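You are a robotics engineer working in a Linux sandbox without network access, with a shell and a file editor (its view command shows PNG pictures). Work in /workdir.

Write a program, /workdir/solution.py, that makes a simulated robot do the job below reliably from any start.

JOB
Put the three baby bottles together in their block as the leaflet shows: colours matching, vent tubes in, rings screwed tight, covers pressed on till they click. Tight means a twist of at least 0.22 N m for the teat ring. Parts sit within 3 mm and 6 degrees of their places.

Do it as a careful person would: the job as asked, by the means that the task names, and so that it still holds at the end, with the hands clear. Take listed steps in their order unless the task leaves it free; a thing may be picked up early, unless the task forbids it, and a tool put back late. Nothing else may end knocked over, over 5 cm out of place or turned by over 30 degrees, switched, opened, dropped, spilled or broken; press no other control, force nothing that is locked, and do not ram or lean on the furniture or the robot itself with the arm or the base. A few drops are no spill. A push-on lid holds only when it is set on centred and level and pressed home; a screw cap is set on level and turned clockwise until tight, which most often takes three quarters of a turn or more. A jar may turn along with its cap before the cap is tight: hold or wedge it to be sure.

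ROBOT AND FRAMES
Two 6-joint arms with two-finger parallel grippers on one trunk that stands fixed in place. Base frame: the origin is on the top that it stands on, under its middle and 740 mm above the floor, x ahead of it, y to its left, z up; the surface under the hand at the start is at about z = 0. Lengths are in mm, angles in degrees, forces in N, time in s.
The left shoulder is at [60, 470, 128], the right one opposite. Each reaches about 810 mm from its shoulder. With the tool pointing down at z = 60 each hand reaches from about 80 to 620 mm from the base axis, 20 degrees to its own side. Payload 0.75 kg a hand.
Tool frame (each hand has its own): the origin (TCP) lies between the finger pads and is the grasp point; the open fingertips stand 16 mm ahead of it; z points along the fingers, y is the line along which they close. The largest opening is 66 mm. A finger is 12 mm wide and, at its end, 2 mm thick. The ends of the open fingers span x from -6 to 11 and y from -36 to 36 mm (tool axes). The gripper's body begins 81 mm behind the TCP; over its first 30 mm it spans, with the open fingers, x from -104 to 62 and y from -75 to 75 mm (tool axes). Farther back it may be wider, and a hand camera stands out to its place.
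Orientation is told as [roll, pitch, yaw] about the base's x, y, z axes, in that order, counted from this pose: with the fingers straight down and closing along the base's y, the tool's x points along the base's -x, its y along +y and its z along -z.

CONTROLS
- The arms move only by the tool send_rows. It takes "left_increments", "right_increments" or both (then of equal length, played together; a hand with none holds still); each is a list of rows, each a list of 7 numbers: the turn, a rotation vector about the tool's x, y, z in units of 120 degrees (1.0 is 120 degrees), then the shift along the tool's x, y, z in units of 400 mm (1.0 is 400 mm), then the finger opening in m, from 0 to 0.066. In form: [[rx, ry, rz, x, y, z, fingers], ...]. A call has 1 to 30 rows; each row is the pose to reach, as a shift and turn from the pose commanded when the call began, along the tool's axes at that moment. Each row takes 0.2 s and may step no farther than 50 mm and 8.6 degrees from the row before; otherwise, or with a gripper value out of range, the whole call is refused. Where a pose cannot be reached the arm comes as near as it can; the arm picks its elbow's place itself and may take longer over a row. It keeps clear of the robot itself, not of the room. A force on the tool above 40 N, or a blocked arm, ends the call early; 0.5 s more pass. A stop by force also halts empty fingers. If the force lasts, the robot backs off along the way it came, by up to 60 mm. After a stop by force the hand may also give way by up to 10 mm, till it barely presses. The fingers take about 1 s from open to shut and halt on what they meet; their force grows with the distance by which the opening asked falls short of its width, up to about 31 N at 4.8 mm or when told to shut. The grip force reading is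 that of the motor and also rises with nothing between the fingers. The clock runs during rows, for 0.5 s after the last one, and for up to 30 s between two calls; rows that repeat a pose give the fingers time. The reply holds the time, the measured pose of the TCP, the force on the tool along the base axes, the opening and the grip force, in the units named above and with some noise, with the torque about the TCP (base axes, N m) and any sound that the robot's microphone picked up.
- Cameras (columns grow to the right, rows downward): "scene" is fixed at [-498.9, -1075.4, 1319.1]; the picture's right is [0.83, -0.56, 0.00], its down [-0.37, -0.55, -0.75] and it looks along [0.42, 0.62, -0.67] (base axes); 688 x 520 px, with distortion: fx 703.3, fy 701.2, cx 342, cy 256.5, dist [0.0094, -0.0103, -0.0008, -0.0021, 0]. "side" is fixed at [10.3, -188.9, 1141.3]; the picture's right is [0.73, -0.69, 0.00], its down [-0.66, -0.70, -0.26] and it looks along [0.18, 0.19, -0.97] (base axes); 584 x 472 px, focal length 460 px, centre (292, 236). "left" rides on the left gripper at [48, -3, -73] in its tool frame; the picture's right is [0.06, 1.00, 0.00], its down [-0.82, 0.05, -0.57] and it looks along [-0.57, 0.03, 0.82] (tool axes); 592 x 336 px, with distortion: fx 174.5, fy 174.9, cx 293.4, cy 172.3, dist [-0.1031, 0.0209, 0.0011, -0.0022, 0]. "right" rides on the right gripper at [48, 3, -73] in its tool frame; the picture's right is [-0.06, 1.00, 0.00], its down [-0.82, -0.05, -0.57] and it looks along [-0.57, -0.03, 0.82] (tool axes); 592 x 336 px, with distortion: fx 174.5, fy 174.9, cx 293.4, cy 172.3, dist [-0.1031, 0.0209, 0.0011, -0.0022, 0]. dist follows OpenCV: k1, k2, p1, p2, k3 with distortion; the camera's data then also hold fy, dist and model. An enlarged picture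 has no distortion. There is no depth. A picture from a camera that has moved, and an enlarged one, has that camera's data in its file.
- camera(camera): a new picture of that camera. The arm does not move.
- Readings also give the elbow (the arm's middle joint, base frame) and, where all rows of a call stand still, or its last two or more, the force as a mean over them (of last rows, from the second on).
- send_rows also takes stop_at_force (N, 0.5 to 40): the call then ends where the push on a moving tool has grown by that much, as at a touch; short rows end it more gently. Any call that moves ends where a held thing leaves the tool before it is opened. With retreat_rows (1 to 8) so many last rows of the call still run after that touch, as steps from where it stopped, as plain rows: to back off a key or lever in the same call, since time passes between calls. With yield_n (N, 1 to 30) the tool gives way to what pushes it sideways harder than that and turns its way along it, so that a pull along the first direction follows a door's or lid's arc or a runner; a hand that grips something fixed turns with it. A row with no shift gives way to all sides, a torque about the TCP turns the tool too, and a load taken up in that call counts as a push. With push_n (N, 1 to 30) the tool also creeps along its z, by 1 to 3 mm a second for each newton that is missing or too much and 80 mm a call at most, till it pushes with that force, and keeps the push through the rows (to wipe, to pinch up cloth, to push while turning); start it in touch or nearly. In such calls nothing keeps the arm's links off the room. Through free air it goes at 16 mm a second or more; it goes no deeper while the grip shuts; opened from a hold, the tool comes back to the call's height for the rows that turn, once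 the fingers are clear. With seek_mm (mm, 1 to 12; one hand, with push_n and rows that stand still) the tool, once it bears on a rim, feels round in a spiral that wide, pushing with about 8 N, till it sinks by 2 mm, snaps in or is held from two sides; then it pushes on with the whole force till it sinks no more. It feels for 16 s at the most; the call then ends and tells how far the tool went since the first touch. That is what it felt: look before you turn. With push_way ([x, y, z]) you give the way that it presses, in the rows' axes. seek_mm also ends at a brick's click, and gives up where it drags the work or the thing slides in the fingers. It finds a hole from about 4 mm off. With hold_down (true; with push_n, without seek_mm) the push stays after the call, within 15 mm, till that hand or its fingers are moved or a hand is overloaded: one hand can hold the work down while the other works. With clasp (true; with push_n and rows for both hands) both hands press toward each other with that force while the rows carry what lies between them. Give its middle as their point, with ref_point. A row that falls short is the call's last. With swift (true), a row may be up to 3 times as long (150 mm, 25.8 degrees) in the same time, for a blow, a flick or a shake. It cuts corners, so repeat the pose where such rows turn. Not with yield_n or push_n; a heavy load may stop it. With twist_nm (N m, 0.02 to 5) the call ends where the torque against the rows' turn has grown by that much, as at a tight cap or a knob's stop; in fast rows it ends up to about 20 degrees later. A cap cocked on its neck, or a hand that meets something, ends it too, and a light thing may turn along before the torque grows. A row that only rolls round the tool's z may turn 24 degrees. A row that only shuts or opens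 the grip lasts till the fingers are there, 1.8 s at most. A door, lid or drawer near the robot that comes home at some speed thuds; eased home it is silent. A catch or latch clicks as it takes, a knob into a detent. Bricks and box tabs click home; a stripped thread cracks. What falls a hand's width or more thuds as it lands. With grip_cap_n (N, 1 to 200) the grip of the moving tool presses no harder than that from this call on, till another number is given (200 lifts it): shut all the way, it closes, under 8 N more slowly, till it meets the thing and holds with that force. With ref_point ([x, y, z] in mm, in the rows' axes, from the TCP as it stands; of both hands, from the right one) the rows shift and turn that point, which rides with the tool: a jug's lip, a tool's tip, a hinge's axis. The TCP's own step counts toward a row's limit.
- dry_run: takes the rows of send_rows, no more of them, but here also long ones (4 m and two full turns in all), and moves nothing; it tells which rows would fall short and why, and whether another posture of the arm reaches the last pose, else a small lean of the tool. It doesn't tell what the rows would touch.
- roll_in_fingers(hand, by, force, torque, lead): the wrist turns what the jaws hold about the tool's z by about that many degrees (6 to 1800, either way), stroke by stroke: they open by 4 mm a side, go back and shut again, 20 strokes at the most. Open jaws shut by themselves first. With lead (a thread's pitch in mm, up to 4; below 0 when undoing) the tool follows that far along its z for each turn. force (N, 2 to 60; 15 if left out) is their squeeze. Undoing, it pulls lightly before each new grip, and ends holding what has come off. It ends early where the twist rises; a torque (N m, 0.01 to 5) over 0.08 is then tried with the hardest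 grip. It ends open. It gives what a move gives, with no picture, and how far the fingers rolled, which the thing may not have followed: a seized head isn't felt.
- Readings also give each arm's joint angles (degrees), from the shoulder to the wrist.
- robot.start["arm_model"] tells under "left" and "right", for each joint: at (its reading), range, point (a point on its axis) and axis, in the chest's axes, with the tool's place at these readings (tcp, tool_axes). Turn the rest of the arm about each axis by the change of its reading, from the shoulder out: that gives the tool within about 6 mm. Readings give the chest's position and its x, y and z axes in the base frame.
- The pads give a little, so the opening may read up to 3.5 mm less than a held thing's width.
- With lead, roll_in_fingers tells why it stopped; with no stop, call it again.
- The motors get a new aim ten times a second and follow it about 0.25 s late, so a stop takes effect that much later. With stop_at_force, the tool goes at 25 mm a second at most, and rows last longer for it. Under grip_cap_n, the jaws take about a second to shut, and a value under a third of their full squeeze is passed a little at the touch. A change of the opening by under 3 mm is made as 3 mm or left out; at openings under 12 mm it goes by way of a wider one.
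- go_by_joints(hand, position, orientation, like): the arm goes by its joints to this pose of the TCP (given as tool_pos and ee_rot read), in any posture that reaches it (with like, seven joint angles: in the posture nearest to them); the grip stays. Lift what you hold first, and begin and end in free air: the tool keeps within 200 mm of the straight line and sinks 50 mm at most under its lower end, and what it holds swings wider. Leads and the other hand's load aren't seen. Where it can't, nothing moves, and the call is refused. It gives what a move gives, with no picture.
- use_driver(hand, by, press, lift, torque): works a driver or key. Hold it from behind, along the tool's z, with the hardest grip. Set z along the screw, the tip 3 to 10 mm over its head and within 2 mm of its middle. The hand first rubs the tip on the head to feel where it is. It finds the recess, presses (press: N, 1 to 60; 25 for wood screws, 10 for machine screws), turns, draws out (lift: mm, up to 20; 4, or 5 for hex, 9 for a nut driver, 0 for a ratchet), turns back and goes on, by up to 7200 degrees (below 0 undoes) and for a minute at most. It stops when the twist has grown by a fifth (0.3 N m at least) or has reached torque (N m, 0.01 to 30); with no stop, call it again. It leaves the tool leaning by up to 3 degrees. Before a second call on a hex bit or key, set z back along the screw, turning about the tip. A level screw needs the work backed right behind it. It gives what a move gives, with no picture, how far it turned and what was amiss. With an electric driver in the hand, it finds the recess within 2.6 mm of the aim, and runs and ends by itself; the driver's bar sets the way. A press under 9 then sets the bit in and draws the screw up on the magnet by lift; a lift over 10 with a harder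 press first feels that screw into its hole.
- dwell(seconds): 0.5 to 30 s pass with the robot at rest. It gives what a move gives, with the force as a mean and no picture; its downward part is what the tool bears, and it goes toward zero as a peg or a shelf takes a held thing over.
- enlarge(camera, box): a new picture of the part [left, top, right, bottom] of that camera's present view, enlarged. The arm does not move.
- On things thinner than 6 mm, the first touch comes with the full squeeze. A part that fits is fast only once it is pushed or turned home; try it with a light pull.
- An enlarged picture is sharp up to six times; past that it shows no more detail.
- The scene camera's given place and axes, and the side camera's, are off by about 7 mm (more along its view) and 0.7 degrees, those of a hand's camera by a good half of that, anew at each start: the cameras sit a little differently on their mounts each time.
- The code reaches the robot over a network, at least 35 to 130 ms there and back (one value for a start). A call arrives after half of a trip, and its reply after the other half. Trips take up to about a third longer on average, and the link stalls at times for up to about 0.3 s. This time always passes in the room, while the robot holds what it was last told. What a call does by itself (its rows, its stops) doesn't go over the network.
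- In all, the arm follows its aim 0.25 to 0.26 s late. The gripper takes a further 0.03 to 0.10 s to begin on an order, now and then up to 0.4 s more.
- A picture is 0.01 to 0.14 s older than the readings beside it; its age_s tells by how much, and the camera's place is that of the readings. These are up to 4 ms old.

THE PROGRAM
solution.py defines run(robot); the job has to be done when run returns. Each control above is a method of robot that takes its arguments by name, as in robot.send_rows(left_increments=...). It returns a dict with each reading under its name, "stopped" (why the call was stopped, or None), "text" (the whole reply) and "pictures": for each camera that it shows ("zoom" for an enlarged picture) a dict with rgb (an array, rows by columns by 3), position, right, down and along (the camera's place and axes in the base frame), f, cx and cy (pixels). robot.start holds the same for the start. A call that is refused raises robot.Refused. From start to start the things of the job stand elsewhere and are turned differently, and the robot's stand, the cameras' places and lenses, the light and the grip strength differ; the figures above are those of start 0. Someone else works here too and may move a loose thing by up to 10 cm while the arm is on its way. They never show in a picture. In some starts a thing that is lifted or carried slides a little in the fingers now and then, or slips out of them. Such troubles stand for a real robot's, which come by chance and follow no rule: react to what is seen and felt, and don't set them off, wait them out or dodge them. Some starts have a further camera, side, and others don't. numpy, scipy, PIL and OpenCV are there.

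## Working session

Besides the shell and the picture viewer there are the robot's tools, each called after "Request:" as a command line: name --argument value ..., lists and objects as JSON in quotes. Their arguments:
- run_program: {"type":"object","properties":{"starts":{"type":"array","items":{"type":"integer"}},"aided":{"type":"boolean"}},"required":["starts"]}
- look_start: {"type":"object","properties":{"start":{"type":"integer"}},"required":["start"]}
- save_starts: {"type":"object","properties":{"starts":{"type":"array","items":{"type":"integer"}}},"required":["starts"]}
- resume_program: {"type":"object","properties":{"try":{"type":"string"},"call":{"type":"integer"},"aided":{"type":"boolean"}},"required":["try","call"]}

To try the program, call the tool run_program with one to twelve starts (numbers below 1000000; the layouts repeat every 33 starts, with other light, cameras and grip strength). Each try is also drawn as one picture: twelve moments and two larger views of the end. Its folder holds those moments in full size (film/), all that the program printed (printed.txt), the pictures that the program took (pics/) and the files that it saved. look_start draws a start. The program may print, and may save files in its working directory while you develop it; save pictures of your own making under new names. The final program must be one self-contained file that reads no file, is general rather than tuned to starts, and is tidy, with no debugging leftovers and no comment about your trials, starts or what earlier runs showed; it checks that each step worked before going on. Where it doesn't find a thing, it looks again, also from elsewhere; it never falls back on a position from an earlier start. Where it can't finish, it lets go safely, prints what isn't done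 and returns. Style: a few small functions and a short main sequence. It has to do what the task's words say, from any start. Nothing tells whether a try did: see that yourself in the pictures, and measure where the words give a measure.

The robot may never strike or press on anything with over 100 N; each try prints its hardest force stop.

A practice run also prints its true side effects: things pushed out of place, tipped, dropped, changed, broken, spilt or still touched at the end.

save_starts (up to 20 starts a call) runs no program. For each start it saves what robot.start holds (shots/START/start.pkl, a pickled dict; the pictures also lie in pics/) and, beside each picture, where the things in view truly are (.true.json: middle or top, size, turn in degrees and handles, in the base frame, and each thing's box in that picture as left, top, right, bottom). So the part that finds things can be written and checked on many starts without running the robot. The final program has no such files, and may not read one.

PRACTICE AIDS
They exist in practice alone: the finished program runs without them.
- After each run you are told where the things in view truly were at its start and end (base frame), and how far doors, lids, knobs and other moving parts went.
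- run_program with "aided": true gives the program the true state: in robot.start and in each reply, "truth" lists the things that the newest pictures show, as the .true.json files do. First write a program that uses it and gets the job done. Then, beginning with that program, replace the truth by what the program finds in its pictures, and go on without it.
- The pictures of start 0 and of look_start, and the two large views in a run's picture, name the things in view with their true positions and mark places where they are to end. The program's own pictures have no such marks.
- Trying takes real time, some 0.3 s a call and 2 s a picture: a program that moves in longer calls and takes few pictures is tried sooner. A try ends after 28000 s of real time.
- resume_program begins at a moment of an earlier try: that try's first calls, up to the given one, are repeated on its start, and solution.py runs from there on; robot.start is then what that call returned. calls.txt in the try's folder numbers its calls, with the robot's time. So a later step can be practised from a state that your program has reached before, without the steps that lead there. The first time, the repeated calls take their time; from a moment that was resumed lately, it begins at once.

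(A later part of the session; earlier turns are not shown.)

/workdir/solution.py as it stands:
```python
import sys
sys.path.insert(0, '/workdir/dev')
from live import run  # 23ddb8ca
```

```bash
cd /workdir; ls; cat src/60_skills.py
```

```text
__pycache__
build.sh
dev
keep
lg.sh
mk.sh
old021
pics
runs
shots
solution.py
src
start0
v


# ---------------------------------------------------------------- picking and placing

class Hold:
    """A way to hold a part: the fingertips' height on it, its width there, the opening before and the squeeze."""

    def __init__(self, tips, width, opening, squeeze, leans=range(-60, 61, 10)):
        self.width, self.opening, self.squeeze = width, opening, squeeze
        self.grips = np.array([grip(tips, lean) for lean in leans])


ACROSS, UPSIDE_DOWN = (-110, -90, -70, 70, 90, 110), (-150, -135, -120, 120, 135, 150)
HOLDS = dict(bottle=[Hold(96, 37, 58, 200, range(-30, 61, 10))],
             tube=[Hold(77.5, 14, 27, 18)] + [Hold(z, 7.6, 24, 18, ACROSS) for z in (12, 30, 48)],
             ring=[Hold(4, 49.5, 66, 200)], cover=[Hold(14, 48, 66, 16), Hold(18, 48, 66, 16, UPSIDE_DOWN)])
# How a part goes onto its seat: the seat's height in the holder, the height on the part of what has to line up,
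# the heights over the seat at which the hand pauses to look, and the steps down: each with the height that
# is aimed at and the height above which a rim has stopped the part.
SEATS = dict(bottle=(8, 0, (50, 28), [(18.5, 20.5), (13.5, 15.3), (-1.5, 5)]),
             tube=(41.5, 70.5, (90, 2.2), []),
             ring=(105.5, 0, (45, 15), [(5.7, 7.6), (1.2, 3.3), (-1.5, 3.3)]),
             cover=(11, 0, (60, 14), [(2, 5), (-1, 5)]))
ON_TABLE = (50, 9), [(-2, np.inf)]
NEARBY = np.mgrid[-5:5.1:.5, -5:5.1:.5, :1].reshape(3, -1).T
PEEKS = np.vstack([0 * UP] + [circle(radius, z, 8) for radius in (35, 60) for z in (0, 25)])


def sight(scene, arm, thing):
    """Looks at a thing that the hand works on, and makes sure that it shows."""
    scene.look(arm)
    if not thing.seen:
        scene.doubt(thing)
        raise Trouble('a %s is not where it was' % thing.kind)


def check_load(scene, arm):
    """Makes sure that the held part is still there, and sees how it sits in the fingers."""
    if arm.gap < 3:
        raise Trouble('a %s has slipped' % arm.held.kind)
    scene.shake(arm.held, .3)
    return scene.look(arm)


def near(arm, T):
    off = step_between(arm.tool.pose(), T)
    return norm(off[:3]) < 7 and norm(off[3:]) < 2.5


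def reach_for(scene, arm, thing, tool, opening):
    """Brings the open fingers round a thing, to a tool pose that keeps to it as its estimate improves."""
    before = thing.pose()
    target = lambda back: like(before, thing.pose()) @ inv(before) @ tool @ pose(-back * UP)
    arm.opening = opening
    scene.go(arm, target(HOVER))
    sight(scene, arm, thing)
    if not near(arm, target(HOVER)):
        arm.glide(target(HOVER))
        sight(scene, arm, thing)
    others = scene.obstacles(thing)
    if clearance(arm, arm.joints(np.array([target(back) for back in (30, 12, 0)])), others, opening)[0].min() < 0:
        raise Trouble('a %s is hemmed in' % thing.kind)
    arm.glide(target(22))
    sight(scene, arm, thing)
    arm.home_in(target(0), PINCH, 2.2)


def pick(scene, arm, thing, hold, tool, lift):
    reach_for(scene, arm, thing, tool, hold.opening)
    thing.handled = True
    arm.shut(hold.squeeze)
    if not hold.width - 4.5 < arm.gap < hold.width + 2.5:
        scene.shake(thing, 2)
        scene.doubt(thing)
        raise Trouble('the fingers missed a %s' % thing.kind)
    scene.grasp(arm, thing)
    arm.heard = ''
    arm.glide(shifted(arm.tool.pose(), lift))
    check_load(scene, arm)


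def peek(scene, arm, view, holder, spot):
    """Looks at a spot on the holder, from a little aside if the load hides it in this view."""
    load, now = arm.held, arm.tool.pose()
    rims = circle(27, 0, 16) + spot - PEEKS[:, None]
    shown = [sample(view.open, view.project(rim)) * ~blocks_view(load.kind, load.pose(), rim, view.eye) for rim in rims]
    q = arm.joints(shifted(now, [PEEKS / 2, PEEKS]))
    room = clearance(arm, q, scene.obstacles(), arm.gap, load)[0].min(0)
    best = np.argmin(strain(q[1]) + crowding(room) + norm(PEEKS) / 40 - 10 * np.mean(shown, 1))
    if best:
        arm.glide(shifted(now, PEEKS[best]))
    for thing in scene.things:
        if holder in (thing, thing.parent) and thing.kind != 'bottle':
            scene.shake(thing, 6 if thing.kind == 'tube' else 1.5)
    check_load(scene, arm)
    if scene.block.shown > .18 and not (holder.seen or scene.block.seen):
        sight(scene, arm, scene.block)


def hop(arm, T, point, height):
    """Lifts the load a little, and lowers it slowly to this height over a tool pose."""
    levels = np.r_[np.arange(arm.miss(T, point)[2] + 1.9, height, -2.5), height]
    path = [shifted(arm.tool.pose(), 1.9 * UP)] * 2 + [shifted(T, z * UP) for z in (levels[0], *levels)]
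    arm.follow(arm.joints(np.array(path)), True)


def feel_down(scene, arm, T, point, steps, lead):
    """Lowers the load to a tool pose in steps. Where a rim stops it, it hops on to where the seat most likely is."""
    odds, drift = bell(norm(NEARBY), 1.8), 0 * UP
    for height, limit in steps:
        for _ in range(22):
            aside = NEARBY[np.argmax(odds)] + lead
            hop(arm, shifted(T, aside - drift), point, height)
            landed, above = arm.miss(T, point) * LEVEL, arm.miss(T, point)[2]
            drift += .25 * (landed - aside)
            apart = norm(NEARBY + lead - landed)
            if above < limit:
                break
            odds *= 1 - .8 * bell(apart, 1.2)
            check_level(scene, arm)
        else:
            raise Trouble('a %s does not go onto its seat' % arm.held.kind)
        odds, lead = odds * bell(apart, 2.5), 0 * UP


def check_level(scene, arm):
    check_load(scene, arm)
    if tilt(arm.held.pose()) > 5.5:
        raise Trouble('a %s has tipped in the fingers' % arm.held.kind)


def flange_lead(scene, holder):
    """The shift that centres a ring over the flange of a tube that lies askew on the neck of this bottle."""
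    offsets = [(carry(tube.pose(), 70.5 * UP) - carry(holder.pose(), 112 * UP)) * LEVEL
               for tube in scene.parts('tube') if holder and tube.parent is holder]
    return sum((offset * ramp(norm(offset), 0, 2.5) for offset in offsets), 0 * UP)


def put(scene, arm, holder, seat, tool):
    """Sets the held part down on a seat in the holder's frame, or on the table, and lets go."""
    thing = arm.held
    mate, (high, low), steps = SEATS[thing.kind][1:] if holder else (MIDDLE[thing.kind], *ON_TABLE)
    goal = lambda: holder.pose() @ seat if holder else seat
    target = lambda height: shifted(like(thing.pose(), goal()) @ inv(thing.local), height * UP)
    point = lambda: carry(thing.local, mate * UP)
    scene.go(arm, shifted(tool, high * UP))
    view = check_load(scene, arm)
    if holder:
        peek(scene, arm, view, holder, carry(goal(), mate * UP))
    if tilt(inv(tool) @ target(0)) > 14:
        raise Trouble('a %s has turned in the fingers' % thing.kind)
    if not near(arm, target(high)):
        arm.glide(target(high))
    arm.glide(target(low))
    check_load(scene, arm)
    arm.home_in(target(low), point(), 1.5 if steps else 1.1)
    feel_down(scene, arm, target(0), point(), steps, flange_lead(scene, holder))
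    if holder and steps:
        check_level(scene, arm)
    let_go(scene, arm, holder)
    sight(scene, arm, thing)


def let_go(scene, arm, holder=None):
    """Opens the fingers and draws them back."""
    if arm.held:
        scene.release(arm, holder)
    arm.open_to(min(arm.gap + 16, OPEN))
    arm.glide(arm.tool.pose() @ pose(-HOVER * UP))


class Errand:
    """Taking one part to a seat: in one grasp, or else with a stop on the table."""
    STOPOVER = 9

    def __init__(self, scene, thing, holder):
        self.scene, self.thing, self.holder = scene, thing, holder
        x = scene.pocket(thing.colour) if holder is scene.block else 0
        self.seat, self.holds = pose((x, 0, SEATS[thing.kind][0])), HOLDS[thing.kind]
        self.goal, self.obstacles = holder.pose() @ self.seat, scene.obstacles(thing)
        self.rise = SEATS[thing.kind][2][0] * UP
        self.lift = self.rise if thing.parent else way_out(thing.kind, thing.pose(), self.obstacles)

    def costs(self, T, lift):
        """The cost of meeting the part at T, for each arm and grip."""
        return np.array([np.concatenate([visits(arm, T, hold.grips, lift, hold.opening, self.obstacles)[0].min(1)
                                         for hold in self.holds]) for arm in self.scene.arms])

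    def first(self):
        return self.costs(self.thing.pose(), self.lift)

    def last(self):
        return self.costs(self.goal, self.rise)

    def on_table(self, lean):
        """Poses of the part at this tilt on free spots of the table."""
        rests = spin(2, np.arange(0, 360, 60 if lean else 360)) @ resting(self.thing.kind, lean)
        return [shifted(rest, spot) for spot in free_spots(self.obstacles, 6 if lean else 12) for rest in rests]

    def stopovers(self):
        """Poses on the table: each with the costs of meeting the part there and of taking it on from there."""
        lying = self.thing.kind == 'tube' or tilt(self.thing.pose()) > 140
        poses = self.on_table(RESTS[self.thing.kind][1] if lying else 0)
        there = [self.costs(T, ON_TABLE[0][0] * UP) for T in poses]
        return [(T, costs, (costs + self.last).min() + self.STOPOVER) for T, costs in zip(poses, there)]

    def fetch(self):
        """Picks the part up with the arm and grasp that make the whole errand easiest, and returns that arm."""
        total = self.first + self.last
        if total.min() > self.first.min() + self.last.min() + self.STOPOVER:
            total = np.min([total] + [self.first + costs + rest for _, costs, rest in self.stopovers], 0)
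        if not np.isfinite(total.min()):
            self.scene.doubt(self.thing)
            raise Trouble('a %s cannot be grasped' % self.thing.kind)
        side, index = np.unravel_index(np.argmin(total), total.shape)
        arm, (hold, chosen) = self.scene.arms[side], [(hold, g) for hold in self.holds for g in hold.grips][index]
        costs, tools = visits(arm, self.thing.pose(), chosen[None], self.lift, hold.opening, self.obstacles)
        self.thing.holder, self.thing.seat = self.holder, self.seat
        pick(self.scene, arm, self.thing, hold, tools[0, np.argmin(costs)], self.lift)
        return arm

    def deliver(self, arm, aside=False):
        """Puts the held part on its seat if this grasp allows it, else aside on the table."""
        def option(holder, seat, T, lift, rest):
            costs, tools = visits(arm, T, inv(self.thing.local)[None], lift, arm.gap + 16, self.obstacles)
            costs = costs[0] + (np.nan_to_num(arm.joints(tools[0])[:, 5] - arm.q[5]) / 200) ** 2
            return costs.min() + rest, holder, seat, tools[0, np.argmin(costs)]

        options = [option(self.holder, self.seat, self.goal, self.rise, np.inf if aside else 0)]
        if options[0][0] > 2 * self.STOPOVER:
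            options += [option(None, T, T, ON_TABLE[0][0] * UP, min(rest, 99)) for T, _, rest in self.stopovers]
        for lean in (60, 40, 20, 0):
            if not np.isfinite([option[0] for option in options]).any():
                options += [option(None, T, T, ON_TABLE[0][0] * UP, 0) for T in self.on_table(lean)]
        cost, *where = min(options, key=lambda option: option[0])
        if not np.isfinite(cost):
            raise Trouble('there is nowhere to put a %s' % self.thing.kind)
        put(self.scene, arm, *where)

    def done(self):
        """Whether the part sits squarely on its seat."""
        thing, mate = self.thing, SEATS[self.thing.kind][1] * UP
        if thing.parent is not self.holder or thing.turned:
            return thing.parent is self.holder
        off = inv(self.seat) @ thing.local
        if (carry(off, mate) - mate)[2] > (6.5 if thing.kind == 'ring' else 4.5) or tilt(off) > 5:
            return False
        if thing.kind in ('bottle', 'tube'):
            self.scene.settle(thing, self.seat, .6 if thing.kind == 'bottle' else 20)
        return norm((thing.local - self.seat)[:2, 3]) < (3.2 if thing.kind == 'tube' else 4)


def install(scene, thing, holder):
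    """Takes a part to its seat on the holder."""
    for _ in range(4):
        errand = Errand(scene, thing, holder)
        if errand.done():
            return
        errand.deliver(next((arm for arm in scene.arms if arm.held is thing), None) or errand.fetch())
    raise Trouble('a %s does not sit right' % thing.kind)


# ---------------------------------------------------------------- screwing and pressing

TIGHT_HEIGHT, TIGHT_TWIST, FULL_TURN = 100.5, .25, 640


def stroke_for(scene, ring):
    """The arm, grip, first tool pose and angle of the longest clockwise stroke on a ring."""
    options = []
    for arm, lean in itertools.product(scene.arms, (0, -8, 8, -16, 16, -26, 26)):
        held = grip(14.5, lean, (.5, 0, 13))
        costs, tools = (a[0, ::-1] for a in visits(arm, aligned(ring.pose(), UP), held[None], 0 * UP, 58,
                                                   scene.obstacles(ring)))
        q = arm.joints(tools)
        onward = (costs < 30) & np.roll(costs < 30, -1) & (np.abs(np.roll(q, -1, 0) - q).max(1) < 30)
        steps = [np.argmin(np.r_[np.roll(onward, -i), False]) for i in range(len(q))]
        first = np.argmax(steps)
        if steps[first] >= 4:
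            merit = min(steps[first], 20) - abs(lean) - np.median(np.roll(costs, -first)[:steps[first]])
            options.append((merit - arm.parked, arm, held, tools[first], 10 * steps[first]))
    if not options:
        raise Trouble('a ring is out of reach')
    return max(options, key=lambda option: option[0])[1:]


def swing(T, held, angle, pace):
    """Tool poses that turn clockwise from T about the axis of what the tool grips."""
    return T @ inv(held) @ spin(2, -np.linspace(0, angle, int(angle / pace) + 2)) @ held


def grip_ledge(arm):
    """Shuts the fingers on the narrow upper part of a ring, so that their tips stand just over its wide part."""
    for _ in range(5):
        arm.shut(200)
        if 39 < arm.gap < 45.5:
            return
        T = shifted(arm.tool.pose(), (3.5 if arm.gap > 42 else -3.5) * UP)
        arm.open_to(58)
        arm.glide(T)
    raise Trouble('the fingers missed a ring')


def stroke(arm, held, angle, firm):
    """Turns a ring once and goes back. The push on it wedges the bottle. Tells whether it resisted the twist."""
    grip_ledge(arm)
    start, force = arm.tool.pose(), 35 if firm else 18
    arm.press(force)
    path = joints_for(swing(frames(arm.q)[6], held, angle, 2 if firm else 7)[1:])
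    stopped = arm.press(force, path, **(dict(twist_nm=TIGHT_TWIST) if firm else {}))
    arm.press(0)
    arm.open_to(58)
    start[2, 3] = arm.tool.place()[2] + .5
    arm.fly(arm.joints(swing(start, held, 0 if stopped and firm else angle, 20)[::-1]))
    arm.home_in(start, PINCH, 1.6)
    return 'torque' in (stopped or '')


def screw(scene, ring):
    """Turns a ring down its thread, and on till it has twice withstood the twist of a tight one."""
    if not ring.turned:
        scene.settle(ring, ring.seat, 1)
    arm, held, tool, span = stroke_for(scene, ring)
    reach_for(scene, arm, ring, tool, 58)
    while ring.turned < FULL_TURN:
        angle = min(span, FULL_TURN - ring.turned)
        ring.turned += angle
        stroke(arm, held, angle, False)
    withstood = 0
    for _ in range(8):
        withstood += withstood < 2 and stroke(arm, held, min(span, 60), True)
    scene.expect(ring, ring.parent, like(ring.local, pose(TIGHT_HEIGHT * UP)), [.7, .7, 2.5, 2, 2, 1])
    let_go(scene, arm)
    sight(scene, arm, ring)
    if withstood < 2 or ring.local[2, 3] > TIGHT_HEIGHT + 4 or tilt(ring.local) > 5:
        raise Trouble('a ring is not tight')
    scene.settle(ring, pose(TIGHT_HEIGHT * UP), .4)


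def click_on(scene, cover):
    """Presses on a cover with the shut fingertips, harder and harder, till it clicks."""
    grips = np.array([grip(53, lean, (3.2, 0, FINGERTIP)) for lean in range(-30, 31, 10)])
    options = [(*visits(arm, cover.pose(), grips, 0 * UP, 0, scene.obstacles(cover)), arm) for arm in scene.arms]
    costs, tools, arm = min(options, key=lambda option: option[0].min() + 2 * option[2].parked)
    clicked = lambda: any('snap' in each.heard for each in scene.arms)
    reach_for(scene, arm, cover, tools[np.unravel_index(np.argmin(costs), costs.shape)], 0)
    arm.follow(arm.line(shifted(arm.tool.pose(), -10 * UP), 2.5), True)
    for force in (16, 25, 34):
        if not clicked():
            arm.press(force)
    arm.press(0)
    let_go(scene, arm)
    scene.shake(cover, 1)
    sight(scene, arm, cover)
    if not clicked():
        raise Trouble('a cover does not click on')
    scene.settle(cover, cover.seat, .4)
```

```bash
cd /workdir; cat src/30_arm.py; cat dev/exp_twist2.py; cat dev/t69.py; cat mk.sh
```

```text
# ---------------------------------------------------------------- arms

OPEN = 66
JOINT_SIGNS = dict(left=np.array([-1, 1, 1, -1, 1, -1]), right=np.ones(6))
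SAG, SLACK = np.array([(0, -.9, -.65, -1.8, -1.3, 0), (0, .35, 0, 0, 0, 0)])
GIVE = np.array([1.33, .216, .23, .73, 1.54, 5.5])
QUIVER, FADE = np.array([.6, 1.8, -1.7, .6, .7, .7]), np.r_[np.linspace(1, .35, 8), 0]
WOBBLE = np.array([.5, .5, .5, .12, .12, .12])


class Trouble(Exception):
    """A step did not work."""


def euler_pose(position, angles):
    roll, pitch, yaw = angles
    return pose(position) @ spin(2, yaw) @ spin(1, pitch) @ spin(0, roll) @ DOWN


def command_for(q):
    """The command under which the soft joints come to rest at these readings."""
    return q + SAG * gravity_load(q) + SLACK


class Arm:
    """One arm: its readings, the estimate of where its tool and camera truly are, and its motions."""

    def __init__(self, robot, belief, side):
        self.robot, self.belief, self.side = robot, belief, side
        self.origin = pose(np.add(robot.start['arm_model'][side]['point'][1], robot.start['chest position']))
        self.shoulder = Node(belief, None, self.origin, [4, 3, 3, .3, .3, 0])
        self.linkage = Linkage(belief, self.shoulder)
        self.tool = Node(belief, self.linkage, np.eye(4), WOBBLE)
        self.q = None
        mount = inv(self.take(robot.start)) @ camera_pose(robot.start['pictures'][side])
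        self.camera = Node(belief, self.tool, mount, [3, 3, 4.5, .35, .35, .45])
        self.fingers = Thing(belief, 'fingers', None, self.tool, [.15, .15, .15, .05, .05, .05])
        self.gains = white_balance(robot.start['pictures'][side]['rgb'])
        self.opening, self.held, self.parked, self.heard, self.barred = OPEN, None, False, '', []
        self.aim = command_for(self.q)

    def take(self, reply):
        """Takes in the readings of a reply, and returns the tool pose that it tells."""
        side = self.side
        self.gap, self.force = reply[side + '_finger_gap'], norm(np.array(reply[side + '_wrist_force']))
        q = np.delete(reply[side + '_joint angles'], 2) * JOINT_SIGNS[side]
        if self.q is not None:
            keep = np.exp(-norm(q - self.q) / 40)
            self.belief.forget(self.tool.slot, WOBBLE, keep)
            self.tool.local = nudged(np.eye(4), keep * step_between(np.eye(4), self.tool.local))
        read = euler_pose(reply[side + '_tool_pos'], reply[side + '_ee_rot'])
        finer = joints_for(inv(self.origin) @ read)
        self.q = finer if np.abs(finer - q).max() < .5 else q
        self.linkage.read(self.q, inv(self.origin) @ read)
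        return read

    def joints(self, T):
        """The joint readings at which the tool truly has these poses."""
        q = joints_for(inv(self.shoulder.local) @ T @ inv(self.tool.local))
        return q - self.linkage.error(self.linkage.load)

    def send(self, aims, **options):
        """Runs through these commanded joint angles, one row each. Tells why the arm stopped early, if it did."""
        for first in range(0, len(aims), 30):
            part = np.array(aims[first:first + 30])
            steps = inv(frames(self.aim)[6]) @ frames(part)[6]
            rows = np.array([[*rotvec(T) / 120, *T[:3, 3] / 400, self.opening / 1000] for T in steps])
            try:
                reply = self.robot.send_rows(**{self.side + '_increments': rows.tolist()}, **options)
            except self.robot.Refused as refusal:
                raise Trouble('a move was refused: %s' % refusal)
            self.aim = part[-1]
            self.take(reply)
            self.heard += ' '.join(line for line in reply['text'].split('\n') if line.startswith('heard'))
            if 'out of reach' in reply['text'] and norm(step_between(frames(self.aim)[6], frames(self.q)[6])[:3]) > 12:
                self.barred.append(self.aim)
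                reply['stopped'] = 'the pose is out of reach'
            if reply['stopped']:
                self.aim = command_for(self.q)
                return reply['stopped']

    def follow(self, path, quivering=False):
        """Moves through these joint readings. A quiver that fades at the end keeps the joints from sticking."""
        if not np.isfinite(path).all():
            raise Trouble('a pose is out of reach')
        aims = [self.aim]
        for q in path:
            goal = command_for(q)
            tools = frames(np.linspace(aims[-1], goal, 9))[6]
            pace = max(norm(step_between(a, b).reshape(2, 3) / [[36], [6.5]]).max() for a, b in zip(tools, tools[1:]))
            aims += list(np.linspace(aims[-1], goal, int(8 * pace) + 2)[1:])
        quiver = np.r_[np.full(len(aims) - 1, quivering), FADE] * np.clip(gravity_load(path[-1])[1] / 1.45, 1, 1.3)
        quiver[-2::-2] *= -1
        stopped = self.send(aims[1:] + aims[-1:] * len(FADE) + np.outer(quiver, QUIVER))
        if stopped:
            raise Trouble('the %s arm stopped: %s' % (self.side, stopped))

    def fly(self, path):
        """Follows a path that ends in free air, where the arm shows what its commands truly come to."""
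        self.follow(path)
        if self.force > 26:
            raise Trouble('the %s arm has met something' % self.side)
        self.aim = self.aim + .3 * (command_for(self.q) - self.aim)

    def line(self, T, stride=22):
        """The joint readings along a straight line to this true pose of the tool."""
        now = self.tool.pose()
        step = step_between(now, T)
        count = int(max(norm(step[:3]) / stride, norm(step[3:]) / 5)) + 1
        return self.joints(np.array([nudged(now, step * (i + 1) / count) for i in range(count)]))

    def miss(self, T, point=(0, 0, 0)):
        """How far a point of the tool frame is from where this pose would have it."""
        return carry(self.tool.pose(), point) - carry(T, point)

    def glide(self, T):
        self.fly(self.line(T))

    def home_in(self, T, point, within):
        """Glides toward a pose till a point of the tool is this near to its place."""
        for _ in range(2):
            if norm(self.miss(T, point) * (1, 1, .4)) > within:
                self.glide(T)

    def press(self, force, path=None, **options):
        """Presses down with this force, where the arm stands or all along a path of joint angles."""
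        def aim(q):
            points, axes = joint_axes(q)
            torques = (np.cross(frames(q)[6][:3, 3] - points, -force / 1000 * UP) * axes).sum(1)
            return command_for(q) + GIVE * torques

        aims = np.linspace(self.aim, aim(self.q), 4)[1:] if path is None else [aim(q) for q in path]
        return self.send(aims, **options)

    def open_to(self, opening):
        self.opening = opening
        for _ in range(4):
            self.send([self.aim])
            if abs(self.gap - opening) < 3:
                break

    def shut(self, squeeze):
        self.opening = 0
        self.send([self.aim], grip_cap_n=squeeze)

RESUME='/workdir/dev/twist.pkl'
def real_run(robot):
    S=D.scene; arm=min(S.arms,key=lambda a:a.tool.place()[2]); side=arm.side; held=grip(14.5,0,(.5,0,13))
    ring=min(S.parts('ring'),key=lambda t:norm(t.place()-arm.tool.place())); held=inv(aligned(ring.pose(),UP))@arm.tool.pose()
    def aim(q,push):
        points,axes=joint_axes(q); return command_for(q)+GIVE*(np.cross(frames(q)[6][:3,3]-points,push/1000)*axes).sum(1)
    def tell(tag):
        r=D.last; p=np.array(r[side+'_tool_pos']); g=lambda nm:min([u for u in D.truth if u['name']==nm],key=lambda u:np.hypot(*(np.array(u['centre'])-p)[:2]))
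        a,b,k=g('teat ring'),g('vented bottle'),[u for u in D.truth if u['name']=='bottle block']
        print(tag,'j6 %.1f Tz %.3f F%s ring-bot %d bot %d tilt %d'%(arm.q[5],r[side+'_torque'][2],np.round(r[side+'_wrist_force']).astype(int),(a['yaw']-b['yaw']+180)%360-180,b['yaw'],b['tilt']),k and k[0]['centre'],r['stopped'] or '',file=out,flush=True)
    out=open('exp.txt','w')
    def rel():
        p=np.array(D.last[side+'_tool_pos']); g=lambda nm:min([u for u in D.truth if u['name']==nm],key=lambda u:np.hypot(*(np.array(u['centre'])-p)[:2]))
        return 542-134-((g('teat ring')['yaw']-g('vented bottle')['yaw']+180)%360-180)
    def turn(down,aside,angle,n,**k):
        q0=arm.q.copy(); T0=frames(q0)[6]; push=-down*UP+aside*unit(np.cross(UP,T0[:3,3]))
        arm.send([*np.linspace(arm.aim,aim(q0,-down*UP),3)[1:],*np.linspace(aim(q0,-down*UP),aim(q0,push),3)[1:]])
        stop=arm.send([aim(joints_for(T0@inv(held)@spin(2,-a)@held),push) for a in np.linspace(0,angle,n+1)[1:]],**k)
        tell('%d/%d by %d %s -> %d :'%(down,aside,angle,k.get('twist_nm',''),rel()))
        if not stop: arm.press(0)
        return stop
    home=arm.tool.pose(); arm.fly(arm.joints(swing(home,held,160,20))); home=arm.tool.pose()
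    def regrip():
        arm.open_to(58); arm.glide(home); arm.home_in(home,PINCH,1.5); grip_ledge(arm)
    grip_ledge(arm)
    for down,aside in ((35,4),(35,0),(16,0),(35,5)):
        for _ in range(4):
            if rel()>538: turn(35,5,-9,6)
        for tw in (.05,.1,.15,.2,.25,.3,.36):
            if tw in (.05,.25): regrip()
            if not turn(down,aside,15,30,twist_nm=tw): break
        regrip()
    arm.open_to(58)
"""turn of each ring against its bottle, from the set-down on"""
import pickle,sys,re,numpy as np
wrap=lambda a:(a+180)%360-180
for run in sys.argv[1:]:
    s,rec,ev=pickle.load(open('/workdir/runs/%s/rec.pkl'%run,'rb')); L=open('/workdir/runs/%s/log.txt'%run).read()
    marks=[int(m) for m in re.findall(r'#(\d+) \S+\s+LOWER ring',L)]; print(run)
    for n in marks:
        k,r=rec[n-2][1:] if rec[n-1][0]!='send_rows' else rec[n-1][1:]; side='left' if 'left_increments' in k else 'right'; p=np.array(r[side+'_tool_pos'])
        def rel(r):
            g=lambda nm:[u for u in r.get('truth') or [] if u['name']==nm and np.hypot(*(np.array(u['centre'])-p)[:2])<45 and u['centre'][2]>60]
            a,b=g('teat ring'),g('vented bottle'); return (a[0]['yaw']-b[0]['yaw'],a[0]['centre'][2]) if a and b else None
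        if not rel(r): continue
        prev=rel(r)[0]; tot=0; out=[]; j=None
        for i in range(n,min(n+75,len(rec))):
            nm,k,r=rec[i]; v=rel(r)
            if not v or nm!='send_rows': continue
            d=wrap(v[0]-prev); d=d-360 if d>25 else d; prev=v[0]; tot+=d
            sd='left' if 'left_increments' in k else 'right'
            if d or 'twist_nm' in k: out.append('%s%d'%('T' if 'twist_nm' in k else '',-tot))
        print('  #%d'%n,' '.join(out))
#!/bin/bash
# mk.sh [python settings]  -> development solution.py
cd /workdir; ./build.sh; cat dev/core.py dev/dbg.py > dev/live.py; echo "$1" >> dev/live.py; python3 -m py_compile dev/live.py
printf "import sys\nsys.path.insert(0, '/workdir/dev')\nfrom live import run  # $(md5sum < dev/live.py | cut -c1-8)\n" > solution.py
```

```bash
cd /workdir; ls runs | tail -15; for r in runs/036* runs/037* runs/038*; do echo == $r; cat $r/exp.txt | cut -c1-170; done; cat dev/t67.py
```

```text
031_start67
032_start54
032_start68
032_start69
033_start68
034_start68
035_start103
035_start107
035_start108
035_start109
035_start110
035_start111
036_start54
037_start54
038_start54
== runs/036_start54
grip 18 0 1 j6 -164.2 Tz -0.060 F[1 5 0] ring-bot -134 bot 140 tilt 0 [288.0, 8.0, 15.0] 
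 press j6 -164.2 Tz -0.080 F[-2 -4 11] ring-bot -134 bot 140 tilt 0 [288.0, 8.0, 15.0] 
  1 j6 -163.8 Tz 0.160 F[-2 -6 10] ring-bot -134 bot 140 tilt 0 [288.0, 8.0, 15.0] 
  2 j6 -162.6 Tz 0.070 F[ 1  5 14] ring-bot -134 bot 139 tilt 0 [288.0, 8.0, 15.0] 
  3 j6 -161.7 Tz 0.100 F[-2 -6 10] ring-bot -134 bot 138 tilt 0 [288.0, 8.0, 15.0] 
  4 j6 -160.7 Tz 0.110 F[-2 -6 10] ring-bot -134 bot 137 tilt 0 [288.0, 8.0, 15.0] 
  5 j6 -159.6 Tz 0.120 F[ 0 -2 11] ring-bot -134 bot 136 tilt 0 [288.0, 8.0, 15.0] 
  6 j6 -158.7 Tz 0.120 F[-1 -6 10] ring-bot -135 bot 136 tilt 0 [288.0, 8.0, 15.0] 
  8 j6 -156.6 Tz 0.100 F[ 0  1 11] ring-bot -135 bot 134 tilt 0 [288.0, 8.0, 15.0] 
  10 j6 -154.6 Tz 0.180 F[-2 -8  9] ring-bot -135 bot 132 tilt 0 [288.0, 8.0, 15.0] 
  13 j6 -151.7 Tz 0.170 F[ 0  2 13] ring-bot -135 bot 129 tilt 0 [288.0, 8.0, 15.0] 
 free j6 -164.3 Tz -0.030 F[ 0 -1 -3] ring-bot -135 bot 129 tilt 0 [288.0, 8.0, 15.0] 
grip 35 0 1 j6 -164.3 Tz 0.000 F[1 6 0] ring-bot -135 bot 129 tilt 1 [288.0, 8.0, 15.0] 
 press j6 -164.4 Tz 0.110 F[-2 -3 26] ring-bot -135 bot 129 tilt 0 [288.0, 8.0, 15.0] 
  1 j6 -163.9 Tz 0.220 F[ 0 -6 25] ring-bot -136 bot 129 tilt 0 [288.0, 8.0, 15.0] 
  2 j6 -162.9 Tz 0.120 F[ 1  3 29] ring-bot -136 bot 128 tilt 0 [288.0, 8.0, 15.0] 
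  3 j6 -162.1 Tz 0.190 F[-1 -4 25] ring-bot -136 bot 127 tilt 0 [288.0, 8.0, 15.0] 
  4 j6 -160.7 Tz 0.170 F[ 0  2 29] ring-bot -136 bot 126 tilt 0 [288.0, 8.0, 15.0] 
  5 j6 -159.8 Tz 0.160 F[-2 -5 25] ring-bot -137 bot 126 tilt 0 [288.0, 8.0, 15.0] 
  6 j6 -158.9 Tz 0.150 F[ -3 -10  24] ring-bot -137 bot 125 tilt 0 [288.0, 8.0, 15.0] 
  8 j6 -157.1 Tz 0.190 F[ 3  9 34] ring-bot -138 bot 124 tilt 0 [288.0, 8.0, 15.0] 
  10 j6 -155.2 Tz 0.240 F[ 0 -2 27] ring-bot -137 bot 122 tilt 0 [288.0, 8.0, 15.0] 
  13 j6 -152.3 Tz 0.330 F[-1 -5 26] ring-bot -138 bot 120 tilt 0 [288.0, 8.0, 15.0] 
 free j6 -164.3 Tz -0.020 F[2 8 0] ring-bot -139 bot 120 tilt 0 [288.0, 8.0, 15.0] 
grip 33 6 1 j6 -164.3 Tz -0.010 F[1 0 0] ring-bot -139 bot 120 tilt 0 [288.0, 8.0, 15.0] 
 press j6 -164.3 Tz -0.030 F[10  2 28] ring-bot -138 bot 120 tilt 1 [288.0, 8.0, 15.0] 
  1 j6 -163.7 Tz 0.080 F[ 9 -1 27] ring-bot -139 bot 120 tilt 1 [288.0, 8.0, 15.0] 
  2 j6 -162.8 Tz 0.110 F[11  5 29] ring-bot -139 bot 119 tilt 1 [288.0, 8.0, 15.0] 
  3 j6 -162.0 Tz 0.120 F[ 8 -1 27] ring-bot -138 bot 118 tilt 1 [288.0, 8.0, 15.0] 
  4 j6 -160.8 Tz 0.200 F[12  8 31] ring-bot -139 bot 117 tilt 1 [288.0, 8.0, 15.0] 
  5 j6 -160.2 Tz 0.180 F[ 9 -3 26] ring-bot -139 bot 117 tilt 1 [288.0, 8.0, 15.0] 
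  6 j6 -159.1 Tz 0.220 F[ 9 -3 26] ring-bot -139 bot 116 tilt 1 [288.0, 8.0, 15.0] 
  8 j6 -157.1 Tz 0.350 F[11  7 32] ring-bot -140 bot 115 tilt 1 [288.0, 8.0, 15.0] 
  10 j6 -155.0 Tz 0.380 F[ 8 -9 24] ring-bot -141 bot 114 tilt 1 [288.0, 8.0, 15.0] 
  13 j6 -152.2 Tz 0.390 F[ 9 -3 27] ring-bot -141 bot 111 tilt 1 [288.0, 8.0, 15.0] 
 free j6 -164.2 Tz -0.040 F[-1 -2 -2] ring-bot -142 bot 112 tilt 0 [288.0, 8.0, 15.0] 
grip 33 10 1 j6 -164.4 Tz 0.010 F[-2 -9  0] ring-bot -141 bot 126 tilt 1 [288.0, 8.0, 15.0] 
 press j6 -164.2 Tz 0.080 F[17  6 30] ring-bot -141 bot 127 tilt 2 [288.0, 8.0, 15.0] 
  1 j6 -164.3 Tz 0.270 F[16  9 30] ring-bot -141 bot 127 tilt 3 [288.0, 8.0, 15.0] 
  2 j6 -163.4 Tz 0.380 F[15 -3 26] ring-bot -142 bot 127 tilt 3 [288.0, 8.0, 15.0] 
  3 j6 -162.5 Tz 0.340 F[14 -2 26] ring-bot -142 bot 126 tilt 3 [288.0, 8.0, 15.0] 
  4 j6 -161.1 Tz 0.380 F[14 -2 25] ring-bot -142 bot 125 tilt 3 [288.0, 7.0, 15.0] 
  5 j6 -160.3 Tz 0.320 F[12 -7 25] ring-bot -142 bot 124 tilt 3 [288.0, 7.0, 15.0] 
  6 j6 -159.3 Tz 0.300 F[15  4 30] ring-bot -142 bot 123 tilt 3 [288.0, 7.0, 15.0] 
  8 j6 -157.1 Tz 0.360 F[13 -7 24] ring-bot -142 bot 121 tilt 3 [288.0, 7.0, 15.0] 
  10 j6 -155.1 Tz 0.280 F[13 -3 27] ring-bot -142 bot 119 tilt 4 [288.0, 7.0, 15.0] 
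  13 j6 -152.3 Tz 0.270 F[14  4 30] ring-bot -142 bot 117 tilt 4 [288.0, 7.0, 15.0] 
 free j6 -164.4 Tz -0.030 F[-2 -7 -3] ring-bot -142 bot 118 tilt 0 [288.0, 7.0, 15.0] 
grip 33 10 -1 j6 -164.5 Tz -0.040 F[1 7 1] ring-bot -142 bot 125 tilt 1 [288.0, 7.0, 15.0] 
 press j6 -164.2 Tz -0.130 F[15  7 30] ring-bot -142 bot 126 tilt 2 [288.0, 7.0, 15.0] 
  1 j6 -164.5 Tz -0.300 F[14  0 29] ring-bot -142 bot 126 tilt 2 [288.0, 7.0, 15.0] 
  2 j6 -165.3 Tz -0.380 F[12 -6 26] ring-bot -142 bot 127 tilt 2 [288.0, 7.0, 15.0] 
  3 j6 -166.5 Tz -0.350 F[14 -4 27] ring-bot -142 bot 128 tilt 2 [287.0, 7.0, 15.0] 
  4 j6 -167.7 Tz -0.400 F[12 -2 28] ring-bot -142 bot 129 tilt 2 [287.0, 7.0, 15.0] 
  5 j6 -168.9 Tz -0.420 F[15  6 30] ring-bot -141 bot 130 tilt 2 [287.0, 7.0, 15.0] 
  6 j6 -169.5 Tz -0.300 F[15  0 29] ring-bot -141 bot 130 tilt 2 [287.0, 8.0, 15.0] 
  8 j6 -171.5 Tz -0.380 F[14  1 30] ring-bot -141 bot 132 tilt 2 [287.0, 8.0, 15.0] 
  10 j6 -173.6 Tz -0.370 F[14  1 30] ring-bot -140 bot 133 tilt 2 [287.0, 8.0, 15.0] 
  13 j6 -174.6 Tz -0.330 F[14  3 30] ring-bot -140 bot 134 tilt 2 [287.0, 8.0, 15.0] 
 free j6 -162.4 Tz 0.020 F[-2 -6 -3] ring-bot -139 bot 132 tilt 0 [287.0, 8.0, 15.0] 
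== runs/037_start54
33/9 by -20  -> 521 : j6 -83.9 Tz -0.140 F[ 7 -5 24] ring-bot -113 bot 141 tilt 13 [288.0, 8.0, 15.0] 
== runs/038_start54
35/5 by -9  -> 538 : j6 -13.1 Tz -0.150 F[ 8  8 34] ring-bot -130 bot 149 tilt 3 [288.0, 8.0, 15.0] 
35/4 by 15 0.05 -> 545 : j6 1.3 Tz -0.090 F[0 3 2] ring-bot -137 bot 146 tilt 0 [288.0, 8.0, 15.0] stopped in row 14 (right hand): the torque grew by the amount asked; th
35/4 by 15 0.1 -> 545 : j6 1.8 Tz -0.100 F[1 2 2] ring-bot -137 bot 146 tilt 1 [288.0, 8.0, 15.0] stopped in row 4 (right hand): the torque grew by the amount asked; the 
35/4 by 15 0.15 -> 545 : j6 2.6 Tz -0.020 F[0 3 2] ring-bot -137 bot 145 tilt 1 [288.0, 8.0, 15.0] stopped in row 5 (right hand): the torque grew by the amount asked; the
35/4 by 15 0.2 -> 546 : j6 5.1 Tz -0.110 F[0 3 2] ring-bot -138 bot 144 tilt 1 [288.0, 8.0, 15.0] stopped in row 8 (right hand): the torque grew by the amount asked; the 
35/4 by 15 0.25 -> 548 : j6 4.6 Tz -0.090 F[0 4 2] ring-bot -140 bot 142 tilt 0 [288.0, 7.0, 15.0] stopped in row 22 (right hand): the torque grew by the amount asked; th
35/4 by 15 0.3 -> 548 : j6 6.2 Tz -0.060 F[1 3 4] ring-bot -140 bot 141 tilt 1 [288.0, 7.0, 15.0] stopped in row 7 (right hand): the torque grew by the amount asked; the 
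35/4 by 15 0.36 -> 549 : j6 10.0 Tz -0.010 F[1 2 4] ring-bot -141 bot 138 tilt 1 [288.0, 7.0, 15.0] stopped in row 11 (right hand): the force on the tool passed its limit
35/5 by -9  -> 546 : j6 -12.8 Tz -0.320 F[ 8  6 28] ring-bot -138 bot 144 tilt 0 [288.0, 7.0, 15.0] 
35/5 by -9  -> 538 : j6 -21.7 Tz -0.170 F[10 10 34] ring-bot -130 bot 146 tilt 1 [288.0, 7.0, 15.0] 
35/0 by 15 0.05 -> 543 : j6 4.4 Tz -0.090 F[0 6 4] ring-bot -135 bot 139 tilt 0 [288.0, 7.0, 15.0] stopped in row 20 (right hand): the torque grew by the amount asked; th
35/0 by 15 0.1 -> 543 : j6 6.7 Tz -0.080 F[2 6 4] ring-bot -135 bot 137 tilt 0 [288.0, 7.0, 15.0] stopped in row 7 (right hand): the force on the tool passed its limit at
35/0 by 15 0.15 -> 545 : j6 9.1 Tz -0.110 F[2 6 4] ring-bot -137 bot 136 tilt 0 [288.0, 7.0, 15.0] stopped in row 7 (right hand): the torque grew by the amount asked; the
35/0 by 15 0.2 -> 547 : j6 13.0 Tz -0.140 F[2 5 4] ring-bot -139 bot 134 tilt 0 [288.0, 7.0, 15.0] stopped in row 11 (right hand): the torque grew by the amount asked; th
35/0 by 15 0.25 -> 548 : j6 7.0 Tz -0.080 F[1 6 4] ring-bot -140 bot 124 tilt 0 [288.0, 7.0, 15.0] stopped in row 27 (right hand): the torque grew by the amount asked; th
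35/0 by 15 0.3 -> 550 : j6 18.9 Tz -0.070 F[0 5 5] ring-bot -142 bot 114 tilt 0 [288.0, 7.0, 15.0] stopped in row 27 (right hand): the torque grew by the amount asked; th
35/0 by 15 0.36 -> 551 : j6 32.8 Tz 0.340 F[ 2  6 34] ring-bot -143 bot 102 tilt 0 [288.0, 7.0, 15.0] 
35/5 by -9  -> 551 : j6 -12.9 Tz -0.350 F[ 6  0 26] ring-bot -143 bot 109 tilt 0 [288.0, 7.0, 15.0] 
35/5 by -9  -> 551 : j6 -20.8 Tz -0.550 F[ 9  7 31] ring-bot -143 bot 117 tilt 1 [287.0, 7.0, 15.0] 
35/5 by -9  -> 544 : j6 -29.5 Tz -0.270 F[ 9  8 33] ring-bot -136 bot 119 tilt 1 [287.0, 7.0, 15.0] 
35/5 by -9  -> 536 : j6 -37.9 Tz -0.210 F[ 9  8 33] ring-bot -128 bot 120 tilt 2 [287.0, 7.0, 15.0] 
16/0 by 15 0.05 -> 543 : j6 8.2 Tz -0.060 F[2 6 4] ring-bot -135 bot 114 tilt 1 [287.0, 7.0, 15.0] stopped in row 27 (right hand): the torque grew by the amount asked; th
16/0 by 15 0.1 -> 545 : j6 22.4 Tz 0.120 F[ 1  7 17] ring-bot -137 bot 103 tilt 0 [287.0, 7.0, 15.0] 
35/5 by -9  -> 539 : j6 -13.1 Tz -0.150 F[ 5 -1 27] ring-bot -131 bot 107 tilt 1 [287.0, 7.0, 15.0] 
35/5 by 15 0.05 -> 543 : j6 3.3 Tz 0.010 F[0 2 3] ring-bot -135 bot 97 tilt 1 [287.0, 7.0, 15.0] stopped in row 18 (right hand): the torque grew by the amount asked; the 
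35/5 by 15 0.1 -> 543 : j6 3.6 Tz -0.050 F[1 0 3] ring-bot -135 bot 97 tilt 1 [287.0, 7.0, 15.0] stopped in row 4 (right hand): the force on the tool passed its limit at 
35/5 by 15 0.15 -> 544 : j6 3.7 Tz -0.090 F[0 1 3] ring-bot -136 bot 98 tilt 1 [287.0, 7.0, 15.0] stopped in row 4 (right hand): the force on the tool passed its limit at
35/5 by 15 0.2 -> 544 : j6 4.0 Tz -0.110 F[0 2 2] ring-bot -136 bot 98 tilt 1 [287.0, 7.0, 15.0] stopped in row 4 (right hand): the force on the tool passed its limit at 
35/5 by 15 0.25 -> 547 : j6 9.0 Tz 0.400 F[ 8  3 30] ring-bot -139 bot 89 tilt 1 [287.0, 7.0, 15.0] 
"""firm strokes: twist read, and how far ring and bottle truly turned"""
import pickle,sys,re,numpy as np
for run in sys.argv[1:]:
    s,rec,ev=pickle.load(open('/workdir/runs/%s/rec.pkl'%run,'rb')); out=[]; last=0
    def yaws(r,p):
        g=lambda nm:min([u for u in r.get('truth') or [] if u['name']==nm],key=lambda u:np.hypot(*(np.array(u['centre'])-p)[:2]),default=dict(yaw=np.nan))['yaw']
        return np.array([g('teat ring'),g('vented bottle')])
    for i,(nm,k,r) in enumerate(rec):
        if 'twist_nm' in k:
            side='left' if 'left_increments' in k else 'right'; p=np.array(r[side+'_tool_pos']); b=rec[i-1][2]
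            d=(yaws(r,p)-yaws(b,p)+180)%360-180
            out.append('%s%s Tz%.2f>%.2f Fz%.0f ring%.0f bot%.0f'%('\n  #%d '%(i+1) if i-last>20 else '','STOP' if 'torque' in (r['stopped'] or '') else 'force' if r['stopped'] else 'free',b[side+'_torque'][2],r[side+'_torque'][2],r[side+'_wrist_force'][2],*d)); last=i; txt=r['stopped'] or ''
    print(run,' | '.join(out))
print(txt)
```

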